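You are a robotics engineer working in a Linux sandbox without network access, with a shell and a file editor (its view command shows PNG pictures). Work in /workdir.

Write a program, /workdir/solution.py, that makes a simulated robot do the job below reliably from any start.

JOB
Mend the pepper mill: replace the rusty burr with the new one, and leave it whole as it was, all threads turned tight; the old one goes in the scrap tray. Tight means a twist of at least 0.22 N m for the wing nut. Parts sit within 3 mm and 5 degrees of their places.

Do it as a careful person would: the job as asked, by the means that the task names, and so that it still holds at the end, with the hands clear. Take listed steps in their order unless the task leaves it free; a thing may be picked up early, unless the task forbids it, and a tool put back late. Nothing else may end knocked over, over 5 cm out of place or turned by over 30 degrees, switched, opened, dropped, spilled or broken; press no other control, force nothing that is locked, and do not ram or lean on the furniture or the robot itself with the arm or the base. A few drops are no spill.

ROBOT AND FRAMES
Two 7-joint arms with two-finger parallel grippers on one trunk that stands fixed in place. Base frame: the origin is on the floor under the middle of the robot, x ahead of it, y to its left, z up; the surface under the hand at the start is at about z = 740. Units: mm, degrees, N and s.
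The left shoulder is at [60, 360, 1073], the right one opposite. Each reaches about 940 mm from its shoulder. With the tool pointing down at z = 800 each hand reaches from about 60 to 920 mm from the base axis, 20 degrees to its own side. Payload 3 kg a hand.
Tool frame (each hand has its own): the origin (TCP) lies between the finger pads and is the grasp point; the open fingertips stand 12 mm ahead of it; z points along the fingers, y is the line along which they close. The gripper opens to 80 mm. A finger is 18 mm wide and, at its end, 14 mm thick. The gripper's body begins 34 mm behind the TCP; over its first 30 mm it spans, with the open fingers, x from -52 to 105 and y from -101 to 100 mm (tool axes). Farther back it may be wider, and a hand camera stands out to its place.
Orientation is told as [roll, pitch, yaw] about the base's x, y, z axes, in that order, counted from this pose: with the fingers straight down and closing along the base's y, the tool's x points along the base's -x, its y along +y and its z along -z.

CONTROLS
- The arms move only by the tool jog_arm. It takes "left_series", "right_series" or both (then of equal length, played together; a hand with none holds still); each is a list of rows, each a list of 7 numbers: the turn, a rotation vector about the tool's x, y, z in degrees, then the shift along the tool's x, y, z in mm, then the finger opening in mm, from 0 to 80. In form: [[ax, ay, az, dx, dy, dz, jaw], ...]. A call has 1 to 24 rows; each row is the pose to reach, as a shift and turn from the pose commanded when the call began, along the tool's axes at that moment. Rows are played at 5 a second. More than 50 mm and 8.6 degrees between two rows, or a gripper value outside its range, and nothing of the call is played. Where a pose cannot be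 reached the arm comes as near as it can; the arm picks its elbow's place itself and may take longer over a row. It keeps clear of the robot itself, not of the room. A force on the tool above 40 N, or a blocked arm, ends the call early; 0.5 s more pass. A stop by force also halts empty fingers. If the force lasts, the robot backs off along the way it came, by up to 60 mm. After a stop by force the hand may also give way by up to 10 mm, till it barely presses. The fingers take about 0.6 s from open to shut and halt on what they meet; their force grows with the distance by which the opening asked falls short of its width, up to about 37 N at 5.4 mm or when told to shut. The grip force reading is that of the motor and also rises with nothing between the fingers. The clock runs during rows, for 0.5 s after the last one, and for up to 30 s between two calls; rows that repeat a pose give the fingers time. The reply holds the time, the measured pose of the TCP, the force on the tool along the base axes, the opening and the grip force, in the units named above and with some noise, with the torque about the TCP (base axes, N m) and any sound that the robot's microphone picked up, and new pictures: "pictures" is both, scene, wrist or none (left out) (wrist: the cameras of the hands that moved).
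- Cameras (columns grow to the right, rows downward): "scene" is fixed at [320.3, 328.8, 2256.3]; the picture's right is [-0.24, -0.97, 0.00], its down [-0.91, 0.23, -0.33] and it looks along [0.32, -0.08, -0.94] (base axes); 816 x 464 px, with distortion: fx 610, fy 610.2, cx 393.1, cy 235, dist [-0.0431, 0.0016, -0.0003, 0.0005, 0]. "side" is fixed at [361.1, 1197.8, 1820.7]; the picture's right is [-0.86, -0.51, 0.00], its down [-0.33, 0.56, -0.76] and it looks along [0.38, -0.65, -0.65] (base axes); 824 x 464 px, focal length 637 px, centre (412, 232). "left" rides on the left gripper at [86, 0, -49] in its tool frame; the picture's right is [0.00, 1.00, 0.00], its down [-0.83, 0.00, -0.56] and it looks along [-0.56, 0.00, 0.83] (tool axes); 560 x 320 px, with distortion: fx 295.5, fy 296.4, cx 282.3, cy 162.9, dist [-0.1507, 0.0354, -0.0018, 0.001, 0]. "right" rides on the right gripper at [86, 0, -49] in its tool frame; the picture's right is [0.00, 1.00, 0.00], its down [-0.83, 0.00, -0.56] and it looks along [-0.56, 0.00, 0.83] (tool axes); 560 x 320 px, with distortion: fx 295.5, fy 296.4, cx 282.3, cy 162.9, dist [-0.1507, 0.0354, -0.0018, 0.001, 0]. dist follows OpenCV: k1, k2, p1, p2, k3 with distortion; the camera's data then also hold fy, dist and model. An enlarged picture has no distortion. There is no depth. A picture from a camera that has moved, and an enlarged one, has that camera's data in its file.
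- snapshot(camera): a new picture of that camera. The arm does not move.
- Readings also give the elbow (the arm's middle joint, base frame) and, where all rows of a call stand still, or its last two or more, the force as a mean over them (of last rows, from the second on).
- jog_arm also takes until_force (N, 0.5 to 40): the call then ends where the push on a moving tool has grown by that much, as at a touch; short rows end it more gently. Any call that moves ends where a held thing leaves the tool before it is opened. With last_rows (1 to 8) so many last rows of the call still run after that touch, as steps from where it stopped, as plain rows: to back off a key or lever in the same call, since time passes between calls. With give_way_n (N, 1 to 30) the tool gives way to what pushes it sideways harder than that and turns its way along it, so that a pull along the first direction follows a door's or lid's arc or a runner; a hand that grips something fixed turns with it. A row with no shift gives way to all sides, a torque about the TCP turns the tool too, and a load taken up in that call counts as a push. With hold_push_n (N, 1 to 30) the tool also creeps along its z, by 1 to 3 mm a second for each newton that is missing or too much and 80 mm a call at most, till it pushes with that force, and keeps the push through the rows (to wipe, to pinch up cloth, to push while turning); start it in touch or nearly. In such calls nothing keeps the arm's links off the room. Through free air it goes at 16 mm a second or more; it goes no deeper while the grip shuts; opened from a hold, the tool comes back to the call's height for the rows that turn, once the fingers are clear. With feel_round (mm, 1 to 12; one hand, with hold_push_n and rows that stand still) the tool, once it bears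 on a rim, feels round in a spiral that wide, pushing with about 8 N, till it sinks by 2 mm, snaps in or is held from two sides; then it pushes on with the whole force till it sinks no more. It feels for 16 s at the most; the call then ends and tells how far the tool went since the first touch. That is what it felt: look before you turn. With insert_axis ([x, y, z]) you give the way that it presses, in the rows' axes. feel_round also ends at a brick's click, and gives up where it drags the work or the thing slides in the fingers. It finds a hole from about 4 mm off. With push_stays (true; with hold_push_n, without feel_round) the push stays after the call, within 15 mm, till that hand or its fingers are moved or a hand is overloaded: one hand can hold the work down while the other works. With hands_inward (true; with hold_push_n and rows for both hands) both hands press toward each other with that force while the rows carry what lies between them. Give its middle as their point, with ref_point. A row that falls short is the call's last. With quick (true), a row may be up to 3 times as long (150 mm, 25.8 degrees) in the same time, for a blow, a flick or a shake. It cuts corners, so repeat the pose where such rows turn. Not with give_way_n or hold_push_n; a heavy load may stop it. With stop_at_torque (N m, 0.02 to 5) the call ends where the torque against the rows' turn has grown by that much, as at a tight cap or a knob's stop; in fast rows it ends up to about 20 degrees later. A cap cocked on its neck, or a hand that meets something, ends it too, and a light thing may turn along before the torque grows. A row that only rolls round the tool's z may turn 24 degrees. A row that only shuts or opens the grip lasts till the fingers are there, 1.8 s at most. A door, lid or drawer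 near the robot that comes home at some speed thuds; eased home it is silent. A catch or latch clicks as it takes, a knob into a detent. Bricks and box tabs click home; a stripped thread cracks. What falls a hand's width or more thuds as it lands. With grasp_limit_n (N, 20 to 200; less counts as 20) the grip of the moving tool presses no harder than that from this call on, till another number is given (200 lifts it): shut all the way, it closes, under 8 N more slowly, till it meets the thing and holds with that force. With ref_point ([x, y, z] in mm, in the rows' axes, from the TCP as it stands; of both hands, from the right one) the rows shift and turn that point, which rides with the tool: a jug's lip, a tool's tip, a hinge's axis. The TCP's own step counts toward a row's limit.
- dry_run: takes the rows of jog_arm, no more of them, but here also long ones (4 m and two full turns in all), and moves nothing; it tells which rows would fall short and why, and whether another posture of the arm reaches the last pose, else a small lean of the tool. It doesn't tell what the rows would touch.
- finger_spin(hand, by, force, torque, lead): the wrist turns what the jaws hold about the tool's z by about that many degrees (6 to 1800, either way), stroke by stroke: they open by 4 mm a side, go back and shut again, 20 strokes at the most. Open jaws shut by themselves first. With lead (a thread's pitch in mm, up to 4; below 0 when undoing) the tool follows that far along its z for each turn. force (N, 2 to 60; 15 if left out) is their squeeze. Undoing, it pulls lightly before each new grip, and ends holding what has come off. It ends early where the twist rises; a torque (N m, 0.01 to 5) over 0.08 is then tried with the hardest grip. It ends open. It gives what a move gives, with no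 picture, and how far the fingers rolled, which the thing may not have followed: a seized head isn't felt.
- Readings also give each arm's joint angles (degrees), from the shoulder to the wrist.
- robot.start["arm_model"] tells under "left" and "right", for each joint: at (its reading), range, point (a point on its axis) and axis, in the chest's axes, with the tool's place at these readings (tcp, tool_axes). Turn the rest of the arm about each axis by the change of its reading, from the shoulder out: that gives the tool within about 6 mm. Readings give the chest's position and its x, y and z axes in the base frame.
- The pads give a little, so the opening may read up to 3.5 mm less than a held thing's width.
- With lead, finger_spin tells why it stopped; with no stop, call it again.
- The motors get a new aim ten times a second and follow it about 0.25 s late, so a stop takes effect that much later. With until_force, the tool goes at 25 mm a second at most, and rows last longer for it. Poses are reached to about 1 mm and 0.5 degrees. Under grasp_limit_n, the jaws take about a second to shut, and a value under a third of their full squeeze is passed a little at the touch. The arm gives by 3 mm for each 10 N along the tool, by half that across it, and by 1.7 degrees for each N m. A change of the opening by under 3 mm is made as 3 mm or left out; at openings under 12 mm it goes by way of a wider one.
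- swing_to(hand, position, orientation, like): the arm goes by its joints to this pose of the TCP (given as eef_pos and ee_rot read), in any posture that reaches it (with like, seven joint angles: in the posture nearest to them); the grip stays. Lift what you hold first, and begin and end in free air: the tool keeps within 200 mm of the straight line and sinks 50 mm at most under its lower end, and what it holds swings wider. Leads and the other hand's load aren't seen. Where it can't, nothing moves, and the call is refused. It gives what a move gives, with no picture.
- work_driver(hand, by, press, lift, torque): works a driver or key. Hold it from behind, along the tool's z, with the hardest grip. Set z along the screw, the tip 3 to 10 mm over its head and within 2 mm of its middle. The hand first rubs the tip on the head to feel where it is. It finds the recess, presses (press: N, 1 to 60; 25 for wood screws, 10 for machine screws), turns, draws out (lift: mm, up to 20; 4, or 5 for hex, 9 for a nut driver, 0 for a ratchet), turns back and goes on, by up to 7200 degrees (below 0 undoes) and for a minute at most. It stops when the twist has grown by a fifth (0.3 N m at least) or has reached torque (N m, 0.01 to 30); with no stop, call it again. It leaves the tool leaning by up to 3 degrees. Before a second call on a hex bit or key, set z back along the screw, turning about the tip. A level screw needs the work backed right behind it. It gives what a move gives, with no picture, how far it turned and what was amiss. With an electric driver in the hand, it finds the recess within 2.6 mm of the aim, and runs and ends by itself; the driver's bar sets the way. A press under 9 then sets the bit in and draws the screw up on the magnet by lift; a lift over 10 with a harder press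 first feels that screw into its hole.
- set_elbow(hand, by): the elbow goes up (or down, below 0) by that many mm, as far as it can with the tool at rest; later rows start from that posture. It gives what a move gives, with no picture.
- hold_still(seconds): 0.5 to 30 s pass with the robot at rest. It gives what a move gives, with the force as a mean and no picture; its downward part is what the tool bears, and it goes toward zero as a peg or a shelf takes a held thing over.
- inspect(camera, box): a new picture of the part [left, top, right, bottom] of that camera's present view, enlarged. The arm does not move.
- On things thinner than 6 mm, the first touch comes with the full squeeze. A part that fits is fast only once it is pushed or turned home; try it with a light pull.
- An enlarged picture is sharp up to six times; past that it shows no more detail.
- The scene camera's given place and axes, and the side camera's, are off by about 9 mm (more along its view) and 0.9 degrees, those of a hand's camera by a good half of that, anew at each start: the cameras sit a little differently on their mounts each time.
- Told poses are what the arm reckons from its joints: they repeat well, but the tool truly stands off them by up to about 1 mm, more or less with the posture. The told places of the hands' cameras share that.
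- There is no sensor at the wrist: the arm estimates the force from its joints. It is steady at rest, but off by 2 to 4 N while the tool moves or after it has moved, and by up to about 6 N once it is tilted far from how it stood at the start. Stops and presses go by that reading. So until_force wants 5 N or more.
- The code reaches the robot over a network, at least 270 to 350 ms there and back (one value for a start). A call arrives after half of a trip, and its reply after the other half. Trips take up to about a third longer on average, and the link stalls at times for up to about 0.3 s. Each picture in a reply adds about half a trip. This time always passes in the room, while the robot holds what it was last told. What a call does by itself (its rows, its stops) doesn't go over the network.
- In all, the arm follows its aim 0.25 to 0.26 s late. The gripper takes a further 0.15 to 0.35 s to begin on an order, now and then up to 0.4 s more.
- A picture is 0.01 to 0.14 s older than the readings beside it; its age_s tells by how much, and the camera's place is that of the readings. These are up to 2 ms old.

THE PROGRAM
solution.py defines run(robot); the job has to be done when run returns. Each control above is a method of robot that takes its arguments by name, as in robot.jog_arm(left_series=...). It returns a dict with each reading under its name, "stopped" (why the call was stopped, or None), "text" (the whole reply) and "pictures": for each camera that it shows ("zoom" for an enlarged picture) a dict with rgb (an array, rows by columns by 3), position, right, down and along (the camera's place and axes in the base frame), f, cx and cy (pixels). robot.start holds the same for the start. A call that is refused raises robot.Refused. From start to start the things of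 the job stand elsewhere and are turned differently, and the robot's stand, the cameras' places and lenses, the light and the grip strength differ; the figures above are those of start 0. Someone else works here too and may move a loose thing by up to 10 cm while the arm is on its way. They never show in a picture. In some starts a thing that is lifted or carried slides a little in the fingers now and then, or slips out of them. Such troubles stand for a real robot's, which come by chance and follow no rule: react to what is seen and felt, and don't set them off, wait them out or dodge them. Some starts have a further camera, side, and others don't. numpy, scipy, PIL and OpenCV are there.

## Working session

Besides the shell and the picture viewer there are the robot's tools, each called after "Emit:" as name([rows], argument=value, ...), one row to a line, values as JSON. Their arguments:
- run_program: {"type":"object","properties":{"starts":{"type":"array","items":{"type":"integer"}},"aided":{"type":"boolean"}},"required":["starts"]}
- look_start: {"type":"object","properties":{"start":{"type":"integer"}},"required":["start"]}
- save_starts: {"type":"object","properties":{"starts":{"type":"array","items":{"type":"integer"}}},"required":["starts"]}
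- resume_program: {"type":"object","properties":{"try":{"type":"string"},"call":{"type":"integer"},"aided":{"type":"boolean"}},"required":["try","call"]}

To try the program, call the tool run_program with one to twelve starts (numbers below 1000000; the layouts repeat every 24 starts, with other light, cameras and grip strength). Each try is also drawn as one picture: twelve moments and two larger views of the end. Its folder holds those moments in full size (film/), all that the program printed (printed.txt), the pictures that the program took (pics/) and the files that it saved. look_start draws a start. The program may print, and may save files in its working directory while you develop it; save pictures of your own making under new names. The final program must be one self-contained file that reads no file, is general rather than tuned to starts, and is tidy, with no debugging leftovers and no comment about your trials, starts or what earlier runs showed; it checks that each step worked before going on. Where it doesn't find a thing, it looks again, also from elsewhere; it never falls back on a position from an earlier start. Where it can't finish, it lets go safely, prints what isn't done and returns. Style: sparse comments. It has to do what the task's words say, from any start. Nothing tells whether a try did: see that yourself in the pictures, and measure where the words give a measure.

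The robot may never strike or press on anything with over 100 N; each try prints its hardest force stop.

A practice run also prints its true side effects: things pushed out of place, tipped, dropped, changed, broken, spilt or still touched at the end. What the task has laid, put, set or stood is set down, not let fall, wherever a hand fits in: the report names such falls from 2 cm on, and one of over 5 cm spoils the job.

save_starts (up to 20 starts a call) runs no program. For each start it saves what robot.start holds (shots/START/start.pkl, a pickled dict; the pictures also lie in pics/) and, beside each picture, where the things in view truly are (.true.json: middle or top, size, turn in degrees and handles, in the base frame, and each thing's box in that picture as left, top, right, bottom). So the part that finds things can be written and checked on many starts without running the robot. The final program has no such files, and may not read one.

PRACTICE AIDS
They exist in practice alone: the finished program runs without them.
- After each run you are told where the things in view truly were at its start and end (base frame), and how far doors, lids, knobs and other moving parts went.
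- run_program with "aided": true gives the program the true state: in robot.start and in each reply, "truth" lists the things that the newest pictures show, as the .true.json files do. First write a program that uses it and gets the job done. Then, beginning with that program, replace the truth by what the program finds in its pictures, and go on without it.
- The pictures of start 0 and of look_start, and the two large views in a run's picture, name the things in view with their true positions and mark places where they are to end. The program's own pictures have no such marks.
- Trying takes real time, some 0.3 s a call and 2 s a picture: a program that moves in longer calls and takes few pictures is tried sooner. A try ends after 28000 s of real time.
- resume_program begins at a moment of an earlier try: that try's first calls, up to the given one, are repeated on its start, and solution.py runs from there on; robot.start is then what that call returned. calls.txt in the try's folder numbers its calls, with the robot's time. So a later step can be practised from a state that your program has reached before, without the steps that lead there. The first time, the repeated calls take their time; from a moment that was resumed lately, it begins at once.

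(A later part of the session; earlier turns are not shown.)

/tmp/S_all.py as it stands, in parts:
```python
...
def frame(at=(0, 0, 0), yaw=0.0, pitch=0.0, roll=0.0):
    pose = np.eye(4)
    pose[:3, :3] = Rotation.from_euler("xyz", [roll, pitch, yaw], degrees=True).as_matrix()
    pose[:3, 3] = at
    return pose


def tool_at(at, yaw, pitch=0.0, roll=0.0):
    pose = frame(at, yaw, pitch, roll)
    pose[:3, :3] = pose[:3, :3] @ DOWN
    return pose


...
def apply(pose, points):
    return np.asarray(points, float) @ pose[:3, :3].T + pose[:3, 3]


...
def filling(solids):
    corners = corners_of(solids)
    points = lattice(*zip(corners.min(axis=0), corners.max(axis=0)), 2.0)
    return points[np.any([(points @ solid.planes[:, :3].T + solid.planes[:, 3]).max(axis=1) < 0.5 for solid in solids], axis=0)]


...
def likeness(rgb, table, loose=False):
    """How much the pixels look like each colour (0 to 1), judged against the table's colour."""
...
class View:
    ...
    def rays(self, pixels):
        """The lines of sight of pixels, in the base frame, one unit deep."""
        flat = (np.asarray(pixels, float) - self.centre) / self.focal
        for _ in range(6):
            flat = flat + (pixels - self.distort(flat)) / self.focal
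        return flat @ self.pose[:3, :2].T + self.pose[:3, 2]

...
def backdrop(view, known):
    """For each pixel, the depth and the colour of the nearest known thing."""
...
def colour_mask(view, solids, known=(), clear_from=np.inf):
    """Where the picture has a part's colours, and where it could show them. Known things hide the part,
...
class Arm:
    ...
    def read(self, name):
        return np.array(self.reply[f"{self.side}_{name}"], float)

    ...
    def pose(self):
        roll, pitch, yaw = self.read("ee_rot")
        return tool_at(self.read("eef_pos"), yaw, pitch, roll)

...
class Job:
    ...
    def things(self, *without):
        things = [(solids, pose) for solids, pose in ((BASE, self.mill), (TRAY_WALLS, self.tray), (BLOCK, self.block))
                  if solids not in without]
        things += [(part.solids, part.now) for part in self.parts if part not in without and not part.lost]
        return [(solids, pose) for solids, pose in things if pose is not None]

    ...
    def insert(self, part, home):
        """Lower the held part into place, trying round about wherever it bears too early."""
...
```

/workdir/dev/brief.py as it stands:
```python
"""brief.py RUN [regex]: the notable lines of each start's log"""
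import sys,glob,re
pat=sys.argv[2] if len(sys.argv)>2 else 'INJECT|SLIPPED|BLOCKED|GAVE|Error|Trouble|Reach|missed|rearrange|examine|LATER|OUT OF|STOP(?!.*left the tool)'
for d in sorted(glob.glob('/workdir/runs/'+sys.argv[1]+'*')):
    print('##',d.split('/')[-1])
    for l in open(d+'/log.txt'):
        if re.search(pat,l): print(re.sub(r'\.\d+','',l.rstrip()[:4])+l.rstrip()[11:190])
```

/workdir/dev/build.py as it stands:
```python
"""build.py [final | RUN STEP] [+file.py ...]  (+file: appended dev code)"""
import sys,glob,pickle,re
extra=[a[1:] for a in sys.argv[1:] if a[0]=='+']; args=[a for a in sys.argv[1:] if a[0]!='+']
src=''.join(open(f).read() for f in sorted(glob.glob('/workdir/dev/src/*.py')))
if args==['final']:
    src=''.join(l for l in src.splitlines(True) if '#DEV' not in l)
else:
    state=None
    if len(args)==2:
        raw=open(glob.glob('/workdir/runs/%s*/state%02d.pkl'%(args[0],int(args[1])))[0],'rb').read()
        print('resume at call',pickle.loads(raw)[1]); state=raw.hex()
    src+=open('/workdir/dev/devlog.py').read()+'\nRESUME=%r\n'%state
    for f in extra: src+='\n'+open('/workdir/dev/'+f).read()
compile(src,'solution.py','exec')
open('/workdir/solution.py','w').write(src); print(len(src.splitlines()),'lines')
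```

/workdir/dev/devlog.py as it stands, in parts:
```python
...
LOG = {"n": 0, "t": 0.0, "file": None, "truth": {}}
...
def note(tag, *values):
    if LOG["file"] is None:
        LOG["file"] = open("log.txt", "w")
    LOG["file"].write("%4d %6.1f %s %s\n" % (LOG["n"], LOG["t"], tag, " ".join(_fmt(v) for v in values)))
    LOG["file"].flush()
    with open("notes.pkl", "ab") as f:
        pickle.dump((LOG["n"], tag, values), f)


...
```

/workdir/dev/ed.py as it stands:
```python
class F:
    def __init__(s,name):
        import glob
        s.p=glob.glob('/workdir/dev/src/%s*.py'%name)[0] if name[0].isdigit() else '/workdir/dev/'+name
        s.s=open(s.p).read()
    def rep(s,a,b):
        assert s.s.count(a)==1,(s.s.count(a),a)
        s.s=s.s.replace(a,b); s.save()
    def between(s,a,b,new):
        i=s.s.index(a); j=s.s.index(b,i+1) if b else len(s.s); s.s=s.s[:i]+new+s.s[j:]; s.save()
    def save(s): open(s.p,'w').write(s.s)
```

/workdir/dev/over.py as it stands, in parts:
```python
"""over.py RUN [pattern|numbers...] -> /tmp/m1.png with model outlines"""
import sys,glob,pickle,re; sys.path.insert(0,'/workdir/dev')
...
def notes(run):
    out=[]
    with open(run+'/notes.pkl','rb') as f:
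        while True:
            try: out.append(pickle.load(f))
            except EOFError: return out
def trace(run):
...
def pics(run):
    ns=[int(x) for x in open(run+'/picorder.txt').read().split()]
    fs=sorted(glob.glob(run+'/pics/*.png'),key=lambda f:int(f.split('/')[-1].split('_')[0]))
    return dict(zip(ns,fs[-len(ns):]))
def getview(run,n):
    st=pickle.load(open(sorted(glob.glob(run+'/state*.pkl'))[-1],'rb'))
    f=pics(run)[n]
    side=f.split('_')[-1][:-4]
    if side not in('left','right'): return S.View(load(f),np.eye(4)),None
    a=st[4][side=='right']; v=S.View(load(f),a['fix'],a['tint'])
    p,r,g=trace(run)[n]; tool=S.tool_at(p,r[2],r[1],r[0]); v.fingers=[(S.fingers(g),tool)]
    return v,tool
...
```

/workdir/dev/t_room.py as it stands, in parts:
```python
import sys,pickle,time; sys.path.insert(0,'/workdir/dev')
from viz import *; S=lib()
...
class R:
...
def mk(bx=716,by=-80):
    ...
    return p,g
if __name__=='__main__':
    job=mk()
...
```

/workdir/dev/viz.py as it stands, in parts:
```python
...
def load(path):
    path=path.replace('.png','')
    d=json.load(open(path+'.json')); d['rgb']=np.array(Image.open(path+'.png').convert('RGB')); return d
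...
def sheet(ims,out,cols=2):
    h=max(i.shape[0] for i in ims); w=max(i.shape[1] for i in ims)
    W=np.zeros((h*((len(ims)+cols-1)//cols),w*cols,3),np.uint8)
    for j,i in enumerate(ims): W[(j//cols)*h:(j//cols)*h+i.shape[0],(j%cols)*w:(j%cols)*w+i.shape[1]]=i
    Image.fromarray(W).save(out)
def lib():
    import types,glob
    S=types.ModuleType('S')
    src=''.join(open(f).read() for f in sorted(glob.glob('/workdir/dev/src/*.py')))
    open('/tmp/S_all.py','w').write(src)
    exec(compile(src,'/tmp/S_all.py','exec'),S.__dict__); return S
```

```bash
cd /workdir && python - <<'EOF'
import sys; sys.path.insert(0,'dev')
from ed import F
F('devlog.py').rep('pickle.dump((LOG["n"], tag, values), f)','pickle.dump((LOG["n"], tag, [str(v) if isinstance(v, Exception) else v for v in values]), f)')
EOF
python dev/brief.py 033 | cut -c1-170
```

```text
## 033_start1
 166 INJECT bridge
 168 SLIPPED bridge [800.2 120.1 924.4 | -0.2 0.0 -90.0]
 178 examine bridge [800.0 119.3 872.5 | 0.2 -0.0 -90.1] 0.80 0.69 [792.6 124.1 889.5] 0.22 872.39
 191 INJECT bridge
 193 SLIPPED bridge [729.7 359.1 883.9 | 0.1 -0.2 -79.8]
 203 examine bridge [729.6 358.9 740.7 | 3.5 0.1 100.6] 0.82 0.99 [724.8 359.7 760.9] 3.53 739.78
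 217 INJECT hopper
 219 SLIPPED hopper [784.1 133.2 945.7 | 0.1 -0.1 -89.2]
 228 examine hopper [589.7 114.0 766.1 | -47.2 59.6 171.3] 0.91 0.99 [570.1  83.2 755.3] 69.91 739.81
 235 STOP stopped in row 8 (right hand): the arm was blocked (forearm on something outside); the commanded pose is now the measured one
 235 missed rusty burr 36.00 T[796.5 123.1 882.7 | 1.9 -61.0 3.1] T[795.1 119.7 858.0 | -0.0 -60.0 5.0]
 247 examine rusty burr [799.9 119.3 790.7 | 0.1 0.4 115.2] 0.82 1.00 [806.2 118.4 835.2] 0.41 790.70
 253 STOP stopped in row 5 (right hand): the arm was blocked (forearm on something outside); the commanded pose is now the measured one
 254 STOP stopped in row 6 (right hand): the arm was blocked (forearm on something outside); the commanded pose is now the measured one
 254 missed rusty burr 36.00 T[798.7 123.5 880.8 | 0.6 -60.9 4.7] T[795.9 119.7 855.2 | -0.8 -60.0 6.0]
 266 examine rusty burr [800.7 120.3 790.7 | 0.1 -0.3 -3.3] 0.82 0.97 [806.5 118.3 835. ] 0.34 790.67
 272 STOP stopped in row 5 (right hand): the arm was blocked (forearm on something outside); the commanded pose is now the measured one
 272 missed rusty burr 36.00 T[796.0 121.1 880.2 | 1.3 -60.9 0.6] T[795.3 120.0 855.2 | 0.2 -60.3 1.5]
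 284 examine rusty burr [801.5 120.9 790.5 | 0.1 0.7 -142.6] 0.82 1.00 [806.1 118.2 835.2] 0.71 790.52
 290 STOP stopped in row 6 (right hand): the arm was blocked (forearm on something outside); the commanded pose is now the measured one
 290 missed rusty burr 36.00 T[797.6 122.8 882.3 | 1.5 -61.4 1.1] T[795.8 120.0 855.0 | 0.6 -60.6 1.9]
 302 examine rusty burr [800.7 120.3 790.3 | -0.2 -0.3 33.2] 0.83 1.00 [806.2 118.5 835. ] 0.35 790.25
 302 rearrange rusty burr [800.7 120.3 790.3 | -0.2 -0.3 33.2] right T[796.2 120.1 865.3 | 0.0 -44.0 3.1] 11.80 52
 330 examine rusty burr T[595.8 -214.9 762.4 | -72.8 60.1 -151.7] 0.71 0.97 [ 581.7 -164.   759.4] 98.46 737.24
 392 SLIPPED hopper [589.9 119.3 866.7 | 17.3 71.0 -117.7]
 402 examine hopper [561.1 137.9 740.6 | -0.2 -0.1 -141.4] 0.88 1.00 [578.8 135.6 753. ] 0.24 740.44
 411 INJECT hopper
 413 SLIPPED hopper [560.3 137.6 927.8 | -0.3 0.1 -96.5]
 440 OUT OF REACH the hopper is not to be found
 440 GAVE UP Traceback (most recent call last):
    utOfReach(f"the {part.name} is not to be found")
<runOutOfReach: the hopper is not to be found
    UT OF REACH", trouble)  #DEV
_picklingError: Can't pickle <class '<run_path>.OutOfReach'>: import of module '<run_path>' failed
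## 033_start4
 266 INJECT hopper
 268 SLIPPED hopper [640.2 242.1 819.2 | 0.1 0.4 -83.2]
 278 examine hopper [630.6 240.4 740.5 | -0.1 -0.1 -123.5] 0.89 1.00 [647.5 237.3 752.9] 0.16 740.46
 411 INJECT wing nut
 413 SLIPPED wing nut [626.1 445.3 945.5 | 0.2 0.0 24.0]
 426 examine wing nut [626.2 446.2 740.1 | -0.2 -0.2 -155.5] 0.61 0.89 [626.  446.5 745.2] 0.25 740.09
## 033_start5
 191 INJECT hopper
 193 SLIPPED hopper [750.8 156.1 941.7 | -0.1 0.1 -87.9]
 205 examine hopper [509.9 210.3 766.3 | -15.0 70.4 162.6] 0.94 0.97 [439.2 198.8 752. ] 71.13 739.08
 221 INJECT rusty burr
 223 SLIPPED rusty burr T[826.5 -207.5 934.9 | -89.9 -89.7 -101.1]
 234 examine rusty burr [823.8 -209.6 761.2 | -60.8 72.3 108.5] 0.75 0.95 [ 771.9 -199.6  759.4] 81.47 744.62
 481 INJECT hopper
 483 SLIPPED hopper [558.3 298.0 1040.1 | 0.0 53.0 -20.7]
 510 OUT OF REACH the hopper is not to be found
 510 GAVE UP Traceback (most recent call last):
    utOfReach(f"the {part.name} is not to be found")
<runOutOfReach: the hopper is not to be found
    UT OF REACH", trouble)  #DEV
_picklingError: Can't pickle <class '<run_path>.OutOfReach'>: import of module '<run_path>' failed
## 033_start6
  91 INJECT wing nut
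  93 SLIPPED wing nut [800.4 180.9 901.0 | -0.2 0.1 86.2]
 103 examine wing nut T[812.9 173.6 889.4 | 58.5 -12.2 57.6] 0.14 0.23 [775.3 151.4 876.8] 120.71 874.03
 111 examine wing nut T[837.8 121.3 871.1 | -26.9 -6.6 -82.1] 0.33 0.00 [834.9 128.8 875.7] 152.37 850.20
 120 examine wing nut [960.4 -22.6 749.4 | -48.7 -35.2 -168.4] 0.20 0.27 [977.9 -36.2 743.9] 57.40 741.82
 133 examine wing nut [895.5 315.0 750.1 | 0.0 -60.0 0.0] 0.00 0.00 [886.6 315.  744.1] 60.00 740.00
 145 examine wing nut T[770.5 150.7 860.8 | -82.1 -16.3 39.0] 0.07 0.00 [762.4 112.8 875.8] 97.62 851.56
 156 examine wing nut T[964.6 -75.2 755.7 | 78.7 26.4 -0.1] 0.09 0.21 [959.  -84.5 744.9] 100.10 743.07
 169 examine wing nut [980.4 249.2 750.1 | 0.0 -60.0 0.0] 0.00 0.00 [971.5 249.2 744.5] 60.00 740.00
 179 examine wing nut [980.0 214.8 750.1 | 0.0 -60.0 0.0] 0.00 0.00 [971.1 214.8 744.5] 60.00 740.00
 191 LEFT FOR LATER wing nut
 229 INJECT wing nut
 231 SLIPPED wing nut [799.3 60.2 907.9 | 0.3 -0.1 77.9]
 244 examine wing nut [915.5 18.7 752.3 | -13.8 18.0 45.1] 0.09 0.17 [888.4   6.5 744.8] 22.60 748.86
 252 examine wing nut [803.9 69.0 913.8 | -56.9 -35.9 83.8] 0.12 0.22 [777.1  90.7 877.1] 63.76 905.73
 263 examine wing nut [957.1 -27.6 739.4 | -3.4 -0.7 1.2] 0.25 0.27 [953.4 -34.1 744.5] 3.43 738.82
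 271 examine wing nut T[832.1 122.9 873.4 | -10.7 22.6 95.6] 0.32 0.00 [835.7 126.3 876.9] 155.11 848.24
 279 examine wing nut [842.6 119.0 855.6 | 78.4 11.2 -67.5] 0.30 0.00 [824.7  92.6 875.2] 78.59 846.78
 302 examine wing nut T[776.3 90.7 850.9 | 19.4 25.4 -34.0] 0.58 0.00 [758.2  57.  813.2] 148.46 825.92
 312 examine wing nut [749.0 286.8 750.1 | 0.0 -60.0 0.0] 0.00 0.00 [740.1 286.8 745. ] 60.00 740.00
 322 examine wing nut [775.5 136.6 844.3 | 1.6 -56.7 82.9] 0.07 0.00 [763.9 128.9 874.5] 56.69 834.99
 332 examine wing nut [947.7 -61.8 753.2 | 39.5 45.4 15.0] 0.10 0.20 [960.4 -84.5 744.9] 57.21 745.06
 345 examine wing nut [981.0 236.5 750.1 | 0.0 -60.0 0.0] 0.00 0.00 [972.1 236.5 744.5] 60.00 740.00
 354 examine wing nut [809.5 153.1 876.9 | -81.2 -11.6 -69.8] 0.11 0.00 [823.1 161.7 874.5] 81.39 868.02
 363 LEFT FOR LATER wing nut
 374 SLIPPED bridge [799.8 119.9 912.0 | 0.0 0.1 -89.6]
 384 examine bridge T[799.7 119.9 881.5 | -2.4 -0.1 90.0] 0.68 0.56 [791.6 122.7 890.2] 177.56 858.97
 384 rearrange bridge T[799.7 119.9 881.5 | -2.4 -0.1 90.0] left T[799.8 172.9 882.6 | -4.9 59.9 85.8] 23.60 -60
 396 INJECT bridge
 398 SLIPPED bridge T[680.2 275.0 1003.2 | -7.6 -79.2 -25.0]
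 407 examine bridge [618.6 149.9 740.6 | -1.5 0.0 44.0] 0.83 0.98 [615.6 154.7 761.8] 1.51 740.33
 421 examine hopper [800.2 127.4 815.5 | -15.1 2.2 -161.7] 0.78 0.82 [818.3 108.9 825.9] 15.23 808.19
 432 GAVE UP Traceback (most recent call last):
## 033_start7
  95 INJECT wing nut
  97 SLIPPED wing nut [799.9 178.7 900.9 | -0.3 0.3 86.6]
 107 examine wing nut [800.0 179.0 889.8 | 0.7 -1.8 -92.3] 0.27 0.69 [816.8 172.9 874.7] 1.91 889.47
 118 examine wing nut T[971.5 -32.7 748.1 | 67.5 -1.6 132.7] 0.21 0.23 [956.  -37.9 743.9] 112.46 736.63
 131 examine wing nut [896.9 310.8 750.1 | 0.0 -60.0 0.0] 0.00 0.00 [888.  310.8 744.1] 60.00 740.00
 149 examine wing nut [840.1 129.1 863.8 | -33.1 -17.7 107.7] 0.20 0.00 [838.9 116.8 877.5] 37.07 858.35
 157 examine wing nut T[780.5 115.1 829.9 | 34.0 63.6 -32.3] 0.86 0.00 [750.1 132.3 813.2] 111.66 806.70
 167 examine wing nut [900.3 218.7 750.1 | 0.0 -60.0 0.0] 0.00 0.00 [891.3 218.7 745. ] 60.00 740.00
 176 examine wing nut [793.7 143.9 831.8 | 0.0 -60.0 0.0] 0.00 0.00 [784.8 143.9 836.9] 60.00 821.67
 187 examine wing nut [983.4 234.6 750.1 | 0.0 -60.0 0.0] 0.00 0.00 [974.5 234.6 744.4] 60.00 740.00
 202 examine wing nut [788.5 100.0 824.5 | -8.3 -20.9 -157.6] 0.56 0.00 [789.7  90.  830.3] 22.39 821.11
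 207 LEFT FOR LATER wing nut
 245 INJECT wing nut
 247 SLIPPED wing nut [705.2 214.5 946.0 | 0.2 0.0 44.4]
 260 examine wing nut [704.7 213.6 739.5 | -0.7 0.0 -138.9] 0.60 0.88 [704.3 213.5 745.2] 0.74 739.42
 312 examine wing nut [617.3 227.8 767.5 | 36.4 8.3 109.0] 0.40 0.00 [623.6 227.5 809.8] 37.22 762.02
 319 examine wing nut [720.5 412.7 753.2 | 54.7 -67.7 -147.6] 0.52 0.64 [719.5 418.4 755.9] 77.32 739.44
 335 INJECT rusty burr
 337 SLIPPED rusty burr [817.0 -230.4 934.9 | 0.8 83.1 147.0]
 347 examine rusty burr [811.0 -230.2 761.2 | 70.8 64.9 -146.9] 0.73 0.89 [ 771.2 -194.1  760.4] 81.98 744.48
 358 SLIPPED rusty burr [810.4 -229.8 921.5 | 66.8 70.0 -151.4]
 368 examine rusty burr T[770.3 -241.4 790.4 | -69.9 1.6 -100.3] 0.73 0.92 [ 722.4 -231.8  760.3] 110.06 738.77
 379 INJECT rusty burr
 381 SLIPPED rusty burr T[768.2 -240.0 877.6 | 20.6 -68.8 147.1]
 392 examine rusty burr [791.7 -227.4 758.9 | -71.9 34.0 105.0] 0.74 0.91 [ 742.7 -230.6  759. ] 75.10 744.39
 392 rearrange rusty burr [791.7 -227.4 758.9 | -71.9 34.0 105.0] right T[719.5 -233.3 778.2 | -4.8 -19.9 -174.9] 11.80 0
 406 INJECT rusty burr
 408 SLIPPED rusty burr [792.0 -226.5 841.9 | -73.9 34.3 103.9]
 419 examine rusty burr [801.1 -231.9 760.5 | -16.3 77.6 168.8] 0.74 0.89 [ 751.7 -236.4  759.3] 78.10 745.04
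 419 rearrange rusty burr [801.1 -231.9 760.5 | -16.3 77.6 168.8] right T[703.7 -241.2 781.2 | -3.6 -16.0 -174.3] 11.80 0
 450 examine rusty burr T[578.0 -190.0 761.7 | -64.7 74.6 -132.0] 0.73 0.95 [ 555.  -140.2  759.2] 96.52 740.87
 553 rearrange wing nut [704.7 213.6 740.3 | 0.0 0.0 -138.9] left T[704.7 213.6 760.8 | 0.0 -12.0 -48.9] 36.50 -12
 587 examine wing nut [630.0 289.0 739.8 | 0.2 0.1 179.2] 0.58 0.81 [629.9 289.2 745.2] 0.25 739.75
 658 rearrange wing nut [720.5 412.7 754.1 | 54.7 -67.7 -147.6] left T[720.6 426.8 763.3 | -0.0 -28.0 -90.0] 16.31 48
 672 examine wing nut [785.1 139.9 830.0 | 0.0 -60.0 0.0] 0.00 0.00 [776.2 139.9 835.2] 60.00 819.96
 678 examine wing nut T[841.0 135.6 878.2 | -4.9 52.3 75.5] 0.12 0.17 [826.8 147.  876.1] 127.50 852.74
 691 examine wing nut [898.3 150.8 744.8 | 13.4 -25.7 -109.3] 0.18 0.22 [899.1 160.1 746.3] 28.76 740.44
 706 examine wing nut [899.8 219.2 750.1 | 0.0 -60.0 0.0] 0.00 0.00 [890.9 219.2 745. ] 60.00 740.00
 715 examine wing nut T[834.8 112.4 870.0 | 18.4 52.3 -75.1] 0.22 0.00 [834.3 112.7 874.7] 125.44 844.88
 724 examine wing nut T[957.8 -33.0 746.7 | 89.0 -1.7 -126.0] 0.21 0.24 [955.6 -35.7 743.5] 91.04 737.75
 736 examine wing nut [983.0 235.8 750.1 | 0.0 -60.0 0.0] 0.00 0.00 [974.1 235.8 744.5] 60.00 740.00
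 748 examine wing nut [940.0 109.9 750.1 | 0.0 -60.0 0.0] 0.00 0.00 [931.1 109.9 744.3] 60.00 740.00
 761 examine wing nut T[775.3 106.9 838.1 | 72.1 -63.8 -130.9] 0.69 0.00 [777.3 102.5 833.4] 97.80 818.51
 766 OUT OF REACH the wing nut is not to be found
 766 GAVE UP Traceback (most recent call last):
    arrange(part)
  Fiution.py", line 1110, in rearrange
    utOfReach(f"the {part.name} is not to be found")
<runOutOfReach: the wing nut is not to be found
    UT OF REACH", trouble)  #DEV
_picklingError: Can't pickle <class '<run_path>.OutOfReach'>: import of module '<run_path>' failed
## 033_start8
  48 INJECT crank
  50 SLIPPED crank [798.4 121.5 935.3 | -0.3 0.3 -30.7]
  61 examine crank [1002.4 35.1 747.4 | 37.8 -18.6 153.0] 0.16 0.07 [999.7  37.7 751.8] 41.53 739.75
  73 examine crank [857.3 -101.1 749.9 | 0.0 -60.0 0.0] 0.00 0.00 [ 861.9 -101.1  750.4] 60.00 740.00
  86 examine crank [987.3 225.5 749.9 | 0.0 -60.0 0.0] 0.00 0.00 [992.  225.5 750.3] 60.00 740.00
 119 examine crank [798.8 119.8 914.6 | 0.1 3.1 -30.4] 0.77 0.89 [831.8  79.4 823.6] 3.12 910.11
 177 INJECT wing nut
 179 SLIPPED wing nut [614.7 460.1 885.1 | 0.2 0.1 20.1]
 192 examine wing nut [614.6 460.4 740.9 | 0.2 -0.6 24.3] 0.65 0.91 [614.5 460.2 745.2] 0.62 740.78
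 279 INJECT hopper
 281 SLIPPED hopper [640.2 239.7 801.9 | 0.0 0.2 -83.4]
 291 examine hopper [637.7 239.2 741.3 | -0.1 -0.0 -138.8] 0.89 1.00 [656.5 234.9 752.7] 0.14 741.21
 309 INJECT rusty burr
 311 SLIPPED rusty burr T[836.9 -195.2 915.5 | 3.3 -87.1 177.0]
 322 examine rusty burr [836.6 -196.4 761.9 | -82.6 2.8 91.6] 0.72 0.92 [ 783.2 -197.1  759.3] 82.64 744.99
 334 SLIPPED rusty burr [835.8 -195.6 871.6 | -17.4 82.6 164.0]
 345 examine rusty burr [820.5 -196.1 761.1 | 78.7 36.1 -93.9] 0.73 0.95 [ 767.4 -198.   759.6] 80.92 744.69
 355 SLIPPED rusty burr [818.7 -195.1 910.7 | -11.9 80.9 170.5]
 366 examine rusty burr [791.7 -200.1 760.7 | -75.2 -21.7 101.8] 0.73 0.91 [ 742.4 -216.6  759.8] 76.26 745.84
 371 BLOCKED rusty burr the right hand cannot get to [ 731. -219.  804.]
 371 GAVE UP Traceback (most recent call last):
    LOCKED " + part.name, trouble)  #DEV
_picklingError: Can't pickle <class '<run_path>.Blocked'>: import of module '<run_path>' failed
```

```bash
cd /workdir && awk '$1>=215 && $1<=262' runs/033_start5/log.txt | cut -c1-200; echo; awk '$1>=364' runs/033_start8/log.txt | head -8| cut -c1-200;  awk '$1>=366' runs/033_start8/trace.txt | cut -c1-220; echo; awk '$1>=402 && $1<=482' runs/033_start5/log.txt | grep -v truth | head -5| cut -c1-200
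```

```text
 216  506.2 clasp rusty burr 11.50 T[796.3 119.4 857.4 | -0.1 -60.1 4.9] T[796.4 119.5 858.2 | 0.0 -60.0 4.9]
 221  518.8 INJECT rusty burr 
 222  520.5 SOUND 0]]
 223  522.3 SLIPPED rusty burr T[826.5 -207.5 934.9 | -89.9 -89.7 -101.1]
 228  532.8       truth rusty burr (758.0, -198.0, 770.0) 79.00 82 (738.0, 802.0)
 234  545.6 examine rusty burr [823.8 -209.6 761.2 | -60.8 72.3 108.5] 0.75 0.95 [ 771.9 -199.6  759.4] 81.47 744.62
 234  545.6 grip rusty burr [823.8 -209.6 761.2 | 27.3 80.4 -161.9] 11.01
 237  555.0 sighted rusty burr [823.4 -209.8 761.4 | 27.4 80.3 -161.8] 0.98 [823.8 -209.6 761.2 | 27.3 80.4 -161.9]
 243  565.2 clasp rusty burr 11.50 T[760.8 -198.1 774.1 | 4.8 21.1 173.0] T[760.9 -199.0 773.6 | 4.8 21.3 172.8]
 250  584.1       truth rusty burr (761.0, -196.0, 929.0) 91.00 93 (901.0, 956.0)
 250  584.1 tray again [818.5 -196.2 740.0 | 0.0 0.0 0.3] 0.87
 254  592.5 tray touch 0.70
 258  598.1       truth rusty burr (819.0, -200.0, 757.0) 93.00 97 (722.0, 791.0)
 258  598.1 sighted rusty burr T[885.4 -202.4 766.6 | 4.4 -84.3 174.3] 0.98 T[885.9 -196.1 764.4 | 3.3 -87.1 177.1]
 258  598.1 ===== 8 put in the new burr
 258  598.1 grip new burr [751.0 -55.3 745.0 | 0.0 0.0 -20.5] 17.36

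heard: thud
heard: thud
 366  847.6 examine rusty burr [791.7 -200.1 760.7 | -75.2 -21.7 101.8] 0.73 0.91 [ 742.4 -216.6  759.8] 76.26 745.84
 366  847.6 grip rusty burr [791.7 -200.1 760.7 | -9.5 76.1 -172.4] -0.24
 369  858.4 sighted rusty burr [790.7 -200.3 761.0 | -10.0 76.2 -173.1] 0.98 [791.7 -200.1 760.7 | -9.5 76.1 -172.4]
 371  860.8 BLOCKED rusty burr the right hand cannot get to [ 731. -219.  804.]
 371  860.8 GAVE UP Traceback (most recent call last):
  File "solution.py", line 1192, in handle
366 847.6 jog_arm r [745.9, -320.3, 992.8] [0.0, -0.4, 91.9] F[-0.9, -0.6, 0.2] T[0.25, 0.01, 0.05] gap 36.0 
367 855.4 jog_arm r [723.7, -223.1, 989.7] [-2.2, 16.0, -163.9] F[-1.7, -0.5, -1.2] T[0.15, -0.2, -0.05] gap 36.0 
368 857.3 jog_arm r [724.0, -222.9, 836.9] [-2.2, 16.0, -163.9] F[-4.2, -2.2, -0.3] T[0.28, -0.37, 0.02] gap 36.0 
369 858.4 jog_arm r [723.9, -222.5, 836.9] [-2.2, 16.0, -163.9] F[-4.1, -2.0, -0.4] T[0.3, -0.41, -0.01] gap 36.0 
370 859.8 jog_arm r [729.3, -218.9, 815.9] [-1.5, 16.0, -164.3] F[-1.6, -1.5, 0.3] T[0.23, -0.15, 0.03] gap 36.0 
371 860.8 jog_arm r [731.1, -218.0, 810.7] [-1.9, 15.7, -164.4] F[-1.3, -0.4, 0.8] T[0.13, -0.08, 0.1] gap 36.0 
372 863.3 jog_arm r [729.8, -217.8, 1050.3] [-1.8, 15.7, -164.4] F[-2.4, -0.3, -1.8] T[0.06, -0.27, 0.06] gap 36.0 
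373 867.0 jog_arm r [555.2, -358.8, 1073.6] [-1.1, 7.7, 97.9] F[-1.7, -0.2, -0.8] T[0.31, -0.13, 0.13] gap 36.0 
374 870.7 jog_arm r [379.9, -500.6, 1098.3] [0.1, 0.1, -0.2] F[-0.8, -0.3, 0.1] T[0.28, 0.03, 0.06] gap 36.0 
375 870.7 snapshot l None None FNone TNone gap None 

 402  825.0 insert hopper 98.66 [0.4 4.2 0. ] 0
 408  833.2 insert hopper 98.56 [-1.4  4.   0. ] 0
 414  841.1 insert hopper 98.46 [-3.   2.9  0. ] 0
 420  849.0 insert hopper 98.66 [-4.   1.4  0. ] 0
 426  857.1 insert hopper 98.36 [-4.2 -0.5  0. ] 0
```

```bash
cd /workdir && awk '$1>=262 && $1<=482' runs/033_start5/log.txt | grep -v "insert hopper 9"| cut -c1-200 | tail -32; awk '$1>=246 && $1<=258' runs/033_start5/trace.txt | cut -c1-200; cat runs/033_start5/printed.txt | tail -5; grep -rn "dropped" runs/033_start5/*.txt | head -3
```

```text
 264  614.6 sighted block [750.6 -54.4 740.0 | 0.0 0.0 64.5] 0.93
 270  624.7 clasp new burr 11.50 T[751.2 -54.3 848.2 | 0.0 -24.8 -20.7] T[750.6 -54.4 849.0 | 0.0 -25.0 -20.5]
 271  626.3 mount new burr [799.6 119.2 793.7 | 0.0 0.0 -10.1] 12.86
 275  633.3       truth burr (800.0, 119.0, 895.0) -105.00 0 (827.0, 963.0)
 275  633.3 hold new burr T[43.3 -0.1 92.8 | 0.0 25.0 0.0] 0.71 [0.2 0.2 -102.4 | -0.1 0.1 180.0] [0.2 0.2 -104.0 | -0.1 0.1 180.0]
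 280  643.3 insert new burr 0.25 [0. 0. 0.] 0
 286  653.3       truth burr (800.0, 120.0, 861.0) -105.00 0 (793.0, 929.0)
 288  658.0 seated new burr [800.3 119.0 791.0 | -0.2 -0.1 -10.0] 0.75 [0.7 -0.1 -2.7 | -0.2 -0.1 0.1]
 288  658.0 ===== 9 put on the hopper
 288  658.0 grip hopper [509.9 210.3 768.0 | -15.0 70.4 162.6] 30.00
 292  668.7 sighted hopper [509.8 211.0 767.6 | -19.4 70.7 158.8] 0.79 [509.9 210.3 768.0 | -15.0 70.4 162.6]
 298  678.4 clasp hopper 3.50 T[447.9 255.3 796.0 | -7.0 27.1 174.0] T[447.5 255.3 795.7 | -7.0 26.5 174.0]
 299  680.1 mount hopper [799.6 119.2 808.7 | -0.0 0.0 -90.1] 5.35
 302  689.3       truth green hopper (798.0, 96.0, 986.0) -48.00 42 (920.0, 1053.0)
 302  689.3 hold hopper T[41.6 42.3 55.7 | 5.9 42.6 7.4] 0.12 [-9.7 -42.7 -68.6 | -0.4 -2.1 174.9] [-1.7 -44.4 -68.2 | 0.4 -0.0 -179.6]
 307  697.6       truth green hopper (799.0, 97.0, 949.0) -48.00 42 (882.0, 1015.0)
 307  697.6 hold hopper T[49.0 42.8 49.9 | 0.5 45.7 -0.7] 0.13 [-1.0 -42.6 -70.0 | -1.1 0.6 -179.7] [-2.3 -43.8 -68.6 | -0.1 -0.2 179.9]
 481  935.0 INJECT hopper 
 482  936.9 SOUND 0]]
246 572.4 jog_arm r [765.9, -196.9, 999.7] [2.2, 0.4, 86.9] F[-0.6, -0.2, -2.0] T[-0.14, -0.18, 0.08] gap 11.5 
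247 576.0 jog_arm r [769.8, -196.2, 1000.0] [-0.1, -19.8, 0.0] F[0.5, -0.1, -0.9] T[-0.07, -0.09, 0.02] gap 11.5 
248 579.4 jog_arm r [766.8, -195.6, 966.5] [0.0, 6.3, 89.3] F[1.0, 0.6, -0.3] T[-0.17, 0.04, 0.1] gap 11.5 
249 583.0 jog_arm r [762.6, -196.0, 932.9] [0.4, 33.1, -179.1] F[0.4, -0.2, 0.4] T[-0.1, 0.31, 0.24] gap 11.5 
250 584.1 jog_arm r [762.6, -195.9, 933.2] [0.4, 33.1, -179.2] F[0.5, -0.1, 0.6] T[-0.1, 0.35, 0.25] gap 11.5 
251 586.0 jog_arm r [821.5, -195.9, 823.0] [-0.2, 33.1, -179.6] F[-0.5, 0.0, 0.4] T[-0.17, 0.0, 0.02] gap 11.5 
252 587.0 jog_arm r [821.6, -196.0, 793.0] [-0.2, 33.1, 179.9] F[-0.4, 0.5, 0.1] T[-0.11, 0.18, 0.01] gap 11.5 
253 590.9 jog_arm r [821.7, -197.0, 764.2] [0.2, 33.0, -179.5] F[0.6, -0.4, 1.6] T[-0.03, 0.03, 0.12] gap 11.5 stopped in row 15 (right hand): the force on the tool changed by as much as was asked; th
254 592.5 jog_arm r [821.4, -196.5, 763.7] [0.2, 32.9, -179.5] F[0.8, -0.9, 0.9] T[-0.08, 0.22, 0.06] gap 11.5 stopped in row 4 (right hand): the force on the tool changed by as much as was asked; the
255 594.3 jog_arm r [821.6, -196.5, 763.8] [0.2, 32.8, -179.5] F[0.5, -0.8, 2.6] T[-0.08, 0.2, 0.09] gap 35.3 
256 595.9 jog_arm r [821.7, -197.2, 788.6] [0.2, 32.8, -179.5] F[1.1, 0.6, 1.2] T[-0.12, 0.22, -0.26] gap 35.3 
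257 597.0 jog_arm r [802.3, -197.0, 817.3] [0.2, 32.9, -179.5] F[0.8, 0.4, 1.0] T[-0.14, 0.22, 0.15] gap 35.3 
258 598.1 jog_arm r [802.2, -197.1, 817.6] [0.2, 32.8, -179.5] F[0.5, 0.5, 1.3] T[-0.18, 0.21, 0.12] gap 35.3 
Stopped: Can't pickle <class '<run_path>.OutOfReach'>: import of module '<run_path>' failed. Not done: put on the hopper; put on the bridge; screw on the first wing nut; screw on the second wing nut; tighten both wing nuts fully; put on the crank.
```

```bash
cd /workdir && python dev/build.py >/dev/null; cat > dev/t_mask.py <<'EOF'
import sys; sys.path.insert(0,'/workdir/dev')
from over import *
from t_room import mk
def known_at(run,n,without):
    sts=[pickle.load(open(f,'rb')) for f in sorted(glob.glob(run+'/state*.pkl'))]
    st=max([s for s in sts if s[1]<=n],key=lambda s:s[1])
    job=mk(); vars(job).update(st[2])
    for p,d in zip(job.parts,st[3]): vars(p).update(d)
    return job
if __name__=='__main__':
    run=glob.glob('/workdir/runs/'+sys.argv[1]+'*')[0]; k=int(sys.argv[2]); ims=[]
    for n in map(int,sys.argv[3:]):
        n=max(m for m in pics(run) if m<=n)
        job=known_at(run,n,k); part=job.parts[k]; v,_=getview(run,n)
        mask,vis=S.colour_mask(v,part.solids,job.things(part),0)
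        im=v.rgb.astype(np.uint8).copy(); o=im.copy(); o[~vis]//=3; o[mask]=(255,0,255)
        cv2.putText(im,str(n),(3,14),0,0.5,(255,255,0),1); ims+=[im,o]
    sheet(ims,'/tmp/m1.png',4 if len(ims)>4 else 2)
EOF
sed -i 's/^import types,glob/import types,glob/' dev/viz.py; python - <<'EOF'
import sys; sys.path.insert(0,'/workdir/dev')
from ed import F
F('over.py').rep('''            except EOFError: return out''','''            except Exception: return out''')
EOF
cat runs/033_start7/picorder.txt | tr '\n' ' ' | cut -c1-300; python dev/t_mask.py 033_start7 1 100 103 105 107
```

```text
3 5 8 11 13 15 17 19 23 25 27 30 35 38 42 50 60 63 101 103 105 107 109 112 115 118 122 125 128 131 134 145 147 149 151 153 155 157 161 164 167 170 172 174 176 178 181 184 187 190 192 195 198 200 202 205 207 210 213 251 254 257 260 263 266 277 286 289 297 306 308 310 312 315 317 319 324 341 343 345 3
```

View /tmp/m1.png

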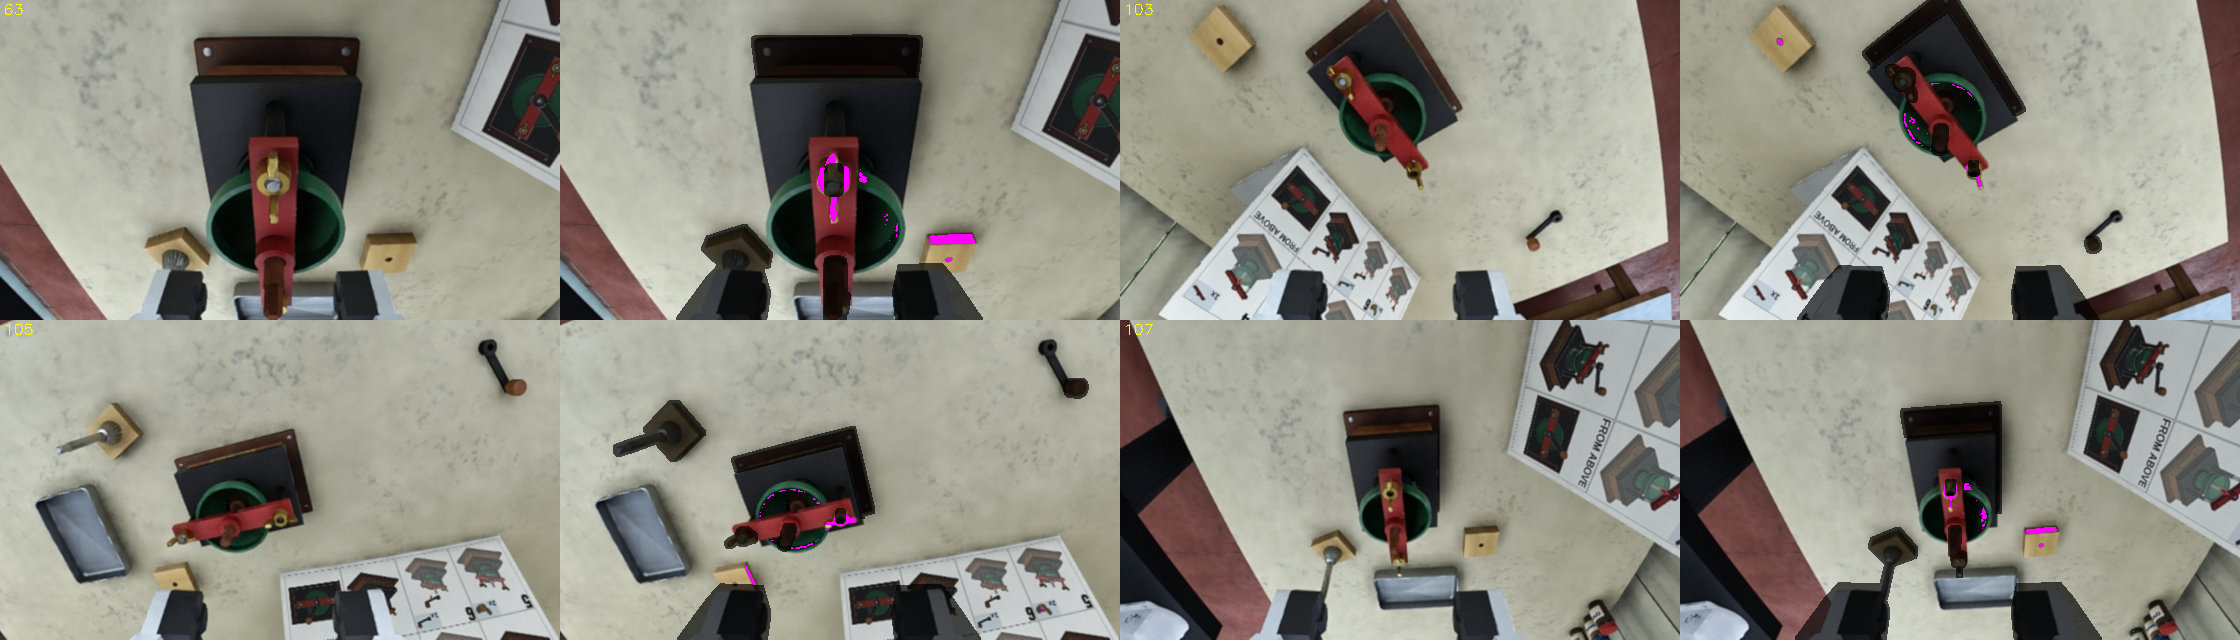

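```bash
cd /workdir && cat > dev/confuse.py <<'EOF'
import sys; sys.path.insert(0,'/workdir/dev')
from t_mask import *
import os
if not os.path.exists('/tmp/tones.pkl'):
    D={}
    for run in sorted(glob.glob('/workdir/runs/03[23]*')):
        P=pics(run); job=known_at(run,40,0)
        for n in [n for n in P if 5<=n<=36]:
            v,_=getview(run,n)
            kn=job.things()+[(S.BLOCK,S.frame((950,-60,740)))]
            depth,b=S.backdrop(v,kn)
            rgb=cv2.GaussianBlur(v.rgb,(0,0),0.7)
            for c in ('brass','red','green','rust','black','grey','wood','steel'):
                m=cv2.erode((b==c).astype(np.uint8),np.ones((3,3) if c in('brass','steel') else (5,5),np.uint8))>0
                px=rgb[m][::(1 if c in('brass','steel') else 7)]
                D.setdefault(c,[]).append((px,v.table))
            rows,cols=np.mgrid[4:316:6,4:556:6]; pix=np.stack([cols.ravel(),rows.ravel()],1)
            r=v.rays(pix); pt=v.pose[:3,3]+r*((740-v.pose[2,3])/np.minimum(r[:,2],-1e-3))[:,None]
            far=cv2.erode((b=='table').astype(np.uint8),np.ones((7,7),np.uint8))[pix[:,1],pix[:,0]]>0
            ok=far&(pt[:,0]>520)&(pt[:,0]<930)&(abs(pt[:,1]-100)<300)
            D.setdefault('table',[]).append((rgb[pix[ok,1],pix[ok,0]],v.table))
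    pickle.dump(D,open('/tmp/tones.pkl','wb'))
D=pickle.load(open('/tmp/tones.pkl','rb'))
cs=list(D)
print('is \\ seen ',*['%6s'%c for c in cs])
for b in cs:
    L=[S.likeness(px,t) for px,t in D[b] if len(px)]
    print('%-10s'%b,*['%6.3f'%np.concatenate([l[c]>0.5 for l in L]).mean() for c in cs],sum(len(p) for p,_ in D[b]))
import matplotlib; matplotlib.use('Agg'); import matplotlib.pyplot as plt
fig,ax=plt.subplots(1,2,figsize=(14,7))
col=dict(brass='gold',red='r',green='g',rust='saddlebrown',black='k',grey='c',wood='orange',steel='b',table='grey')
for b in cs[::-1]:
    T=np.concatenate([np.log((px*(t.mean()/t)+12)/(t.mean()+12)) for px,t in D[b]]); T=T[np.random.permutation(len(T))[:2500]]
    ax[0].plot(T[:,0]-T[:,1],T[:,1]-T[:,2],'.',ms=2,c=col[b]); ax[1].plot(T.max(1),T[:,1]-T[:,2],'.',ms=2,c=col[b])
ax[0].grid(); ax[1].grid(); plt.tight_layout(); plt.savefig('/tmp/m1.png',dpi=90)
EOF
python dev/confuse.py
```

```text
is \ seen   brass    red  green   rust  black   grey   wood  steel  table
brass       0.806  0.014  0.000  0.118  0.004  0.002  0.700  0.001  0.003 81641
red         0.000  0.997  0.000  0.054  0.000  0.000  0.000  0.000  0.000 34595
green       0.120  0.000  0.848  0.014  0.157  0.063  0.004  0.000  0.000 58538
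rust        0.076  0.000  0.000  0.706  0.019  0.008  0.098  0.007  0.006 56529
black       0.000  0.000  0.001  0.003  0.969  0.985  0.000  0.123  0.000 144596
grey        0.000  0.000  0.000  0.000  0.139  0.933  0.000  0.891  0.055 78417
wood        0.103  0.000  0.000  0.000  0.001  0.000  0.902  0.000  0.001 29213
steel       0.003  0.000  0.000  0.000  0.024  0.412  0.066  0.664  0.551 96735
table       0.000  0.000  0.000  0.000  0.000  0.003  0.000  0.025  0.998 121133Traceback (most recent call last):
  File "/workdir/dev/confuse.py", line 29, in <module>
    import matplotlib; matplotlib.use('Agg'); import matplotlib.pyplot as plt
    ^^^^^^^^^^^^^^^^^
ModuleNotFoundError: No module named 'matplotlib'
```

```bash
cd /workdir && python - <<'EOF'
s=open('dev/confuse.py').read()
s=s[:s.index('import matplotlib')]+'''
col=dict(brass=(255,200,0),red=(255,0,0),green=(0,160,0),rust=(140,70,20),black=(0,0,0),grey=(0,200,200),wood=(255,0,255),steel=(0,0,255),table=(150,150,150))
im=np.full((700,1400,3),255,np.uint8)
for g in np.arange(-2.5,1.6,0.25):
    for x,o in (((g+0.8)*330,0),((g+2.4)*230,700)):
        if 0<=x<700: cv2.line(im,(int(x)+o,0),(int(x)+o,700),(225,)*3); cv2.putText(im,'%g'%g,(int(x)+o,695),0,0.35,(0,0,0))
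    y=int(700-(g+0.5)*400); cv2.line(im,(0,y),(1400,y),(225,)*3); cv2.putText(im,'%g'%g,(0,y),0,0.35,(0,0,0))
for b in cs[::-1]:
    T=np.concatenate([np.log((px*(t.mean()/t)+12)/(t.mean()+12)) for px,t in D[b]]); T=T[np.random.permutation(len(T))[:2500]]
    for t in T:
        y=int(700-(t[1]-t[2]+0.5)*400)
        cv2.circle(im,(int((t[0]-t[1]+0.8)*330),y),1,col[b],-1); cv2.circle(im,(int((t.max()+2.4)*230)+700,y),1,col[b],-1)
Image.fromarray(im).save('/tmp/m1.png')
'''
open('dev/confuse.py','w').write(s)
EOF
python dev/confuse.py >/dev/null
```

```text
(no output)
```

View /tmp/m1.png

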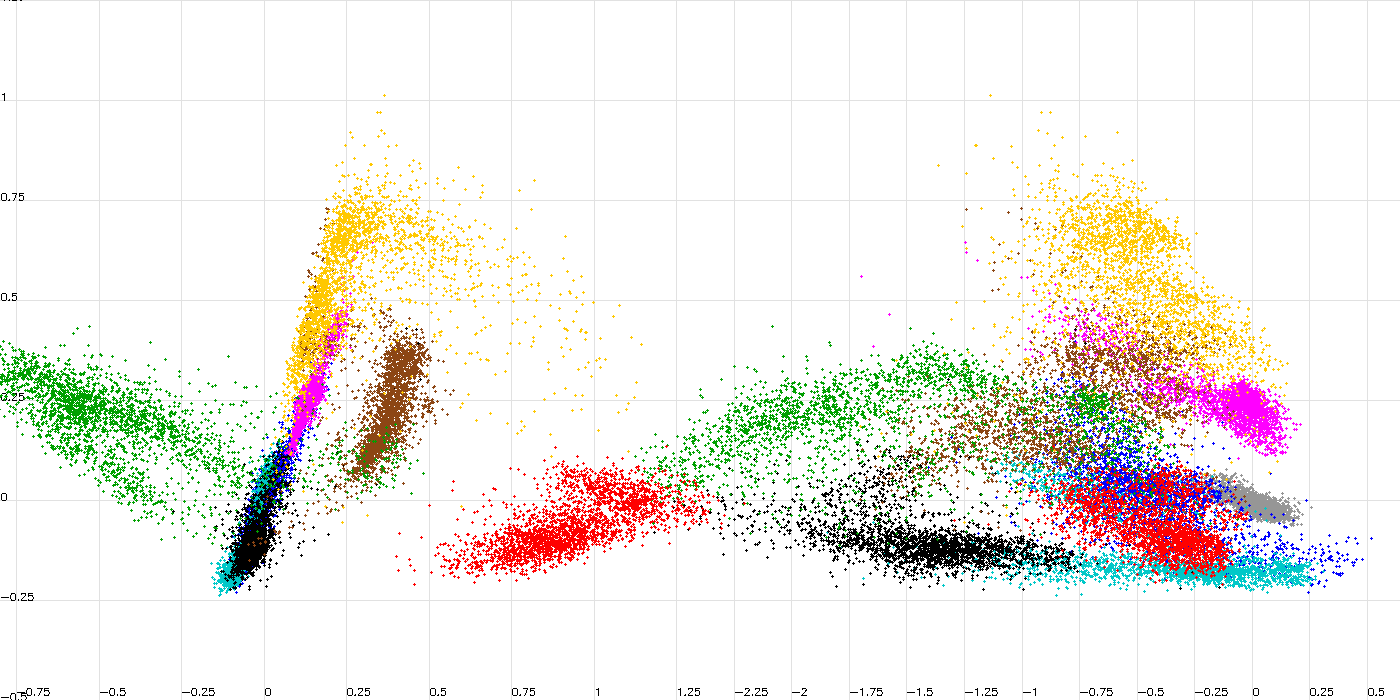

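```bash
cd /workdir && cat > /tmp/t.py <<'EOF'
import sys; sys.path.insert(0,'/workdir/dev')
from t_room import *
np.set_printoptions(precision=1,suppress=True)
job=mk(); arm=job.right
print(R.start['arm_model']['right']['range'],R.start['arm_model']['left']['range'])
hop=S.frame((589.7,114.0,766.1),171.3,59.6,-47.2); pts=S.apply(hop,S.filling(S.HOPPER)); print(pts[:,2].max())
for at,r,p,y in (((796.5,123.1,882.7),1.9,-61,3.1),((798.7,123.5,880.8),.6,-60.9,4.7),((797.6,122.8,882.3),1.5,-61.4,1.1),((796.2,120.1,865.3),0,-44,3.1),((797.2,119.9,858.4),0,-60,5)):
    pose=S.tool_at(at,y,p,r); axis=pose[:3,2]
    flange=pose[:3,3]-207*axis; f=flange-arm.shoulder; ac=f-(f@axis)*axis; ac/=np.linalg.norm(ac); w=flange-88*ac
    j6=np.cross(axis,ac)
    d=np.linalg.norm(pts-w,axis=1); k=d.argmin(); print(flange,w,'dist',d.min().round(1),'in (axis,across,j6)',(pts[k]-w)@np.array([axis,ac,j6]).T,j6)
EOF
python /tmp/t.py; ls runs/033_start1/film | head -20; awk '$1>=233 && $1<=237' runs/033_start1/trace.txt | cut -c1-150
```

```text
[[-164.0, 164.0], [-99.0, 99.0], [-164.0, 164.0], [6.0, 174.0], [-164.0, 164.0], [-33.0, 179.0], [-209.0, 119.0]] [[-164.0, 164.0], [-99.0, 99.0], [-164.0, 164.0], [6.0, 174.0], [-164.0, 164.0], [-33.0, 179.0], [-209.0, 119.0]]
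831.5936861346926
[616.2 106.5 983. ] [604.1  26.6 948.1] dist 132.6 in (axis,across,j6) [  34.3  -18.  -126.8] [ 0.5 -0.4  0.8]
[618.6 106.5 981.5] [606.5  26.8 946.3] dist 131.6 in (axis,across,j6) [  31.7  -18.2 -126.4] [ 0.5 -0.4  0.8]
[616.1 113.9 981.4] [603.   32.6 950.2] dist 132.7 in (axis,across,j6) [  31.3  -15.6 -128. ] [ 0.5 -0.4  0.8]
[ 652.6  112.3 1014.2] [613.4  45.3 972.9] dist 153.6 in (axis,across,j6) [  70.8  -66.3 -119.2] [ 0.6 -0.6  0.5]
[618.6 104.3 961.9] [606.3  23.8 928.4] dist 116.3 in (axis,across,j6) [  24.9   -6.2 -113.4] [ 0.5 -0.4  0.8]
00_0s.png
01_30s.png
02_71s.png
03_123s.png
04_176s.png
05_246s.png
06_345s.png
07_481s.png
08_633s.png
09_784s.png
10_918s.png
11_994s.png
233 530.1 jog_arm r [768.0, 116.8, 900.8] [-0.1, -60.1, 5.5] F[0.6, -0.1, -1.4] T[0.05, -0.29, 0.12] gap 36.0 
234 531.4 jog_arm r [795.4, 120.0, 883.4] [0.2, -60.2, 4.4] F[0.7, 1.1, -0.7] T[0.13, -0.28, 0.01] gap 36.0 
235 533.7 jog_arm r [796.5, 123.1, 882.7] [1.9, -61.0, 3.1] F[0.3, 0.0, 0.0] T[0.2, -0.19, 0.14] gap 36.0 stopped in row 8 (right hand): the arm was b
236 534.9 jog_arm r [796.4, 122.9, 882.6] [1.9, -61.0, 3.1] F[0.0, -0.3, -0.2] T[0.17, -0.21, 0.12] gap 36.0 
237 536.1 jog_arm r [794.8, 119.8, 880.8] [0.0, -59.9, 4.8] F[0.9, -0.2, -0.8] T[0.07, -0.15, 0.06] gap 36.0 
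```

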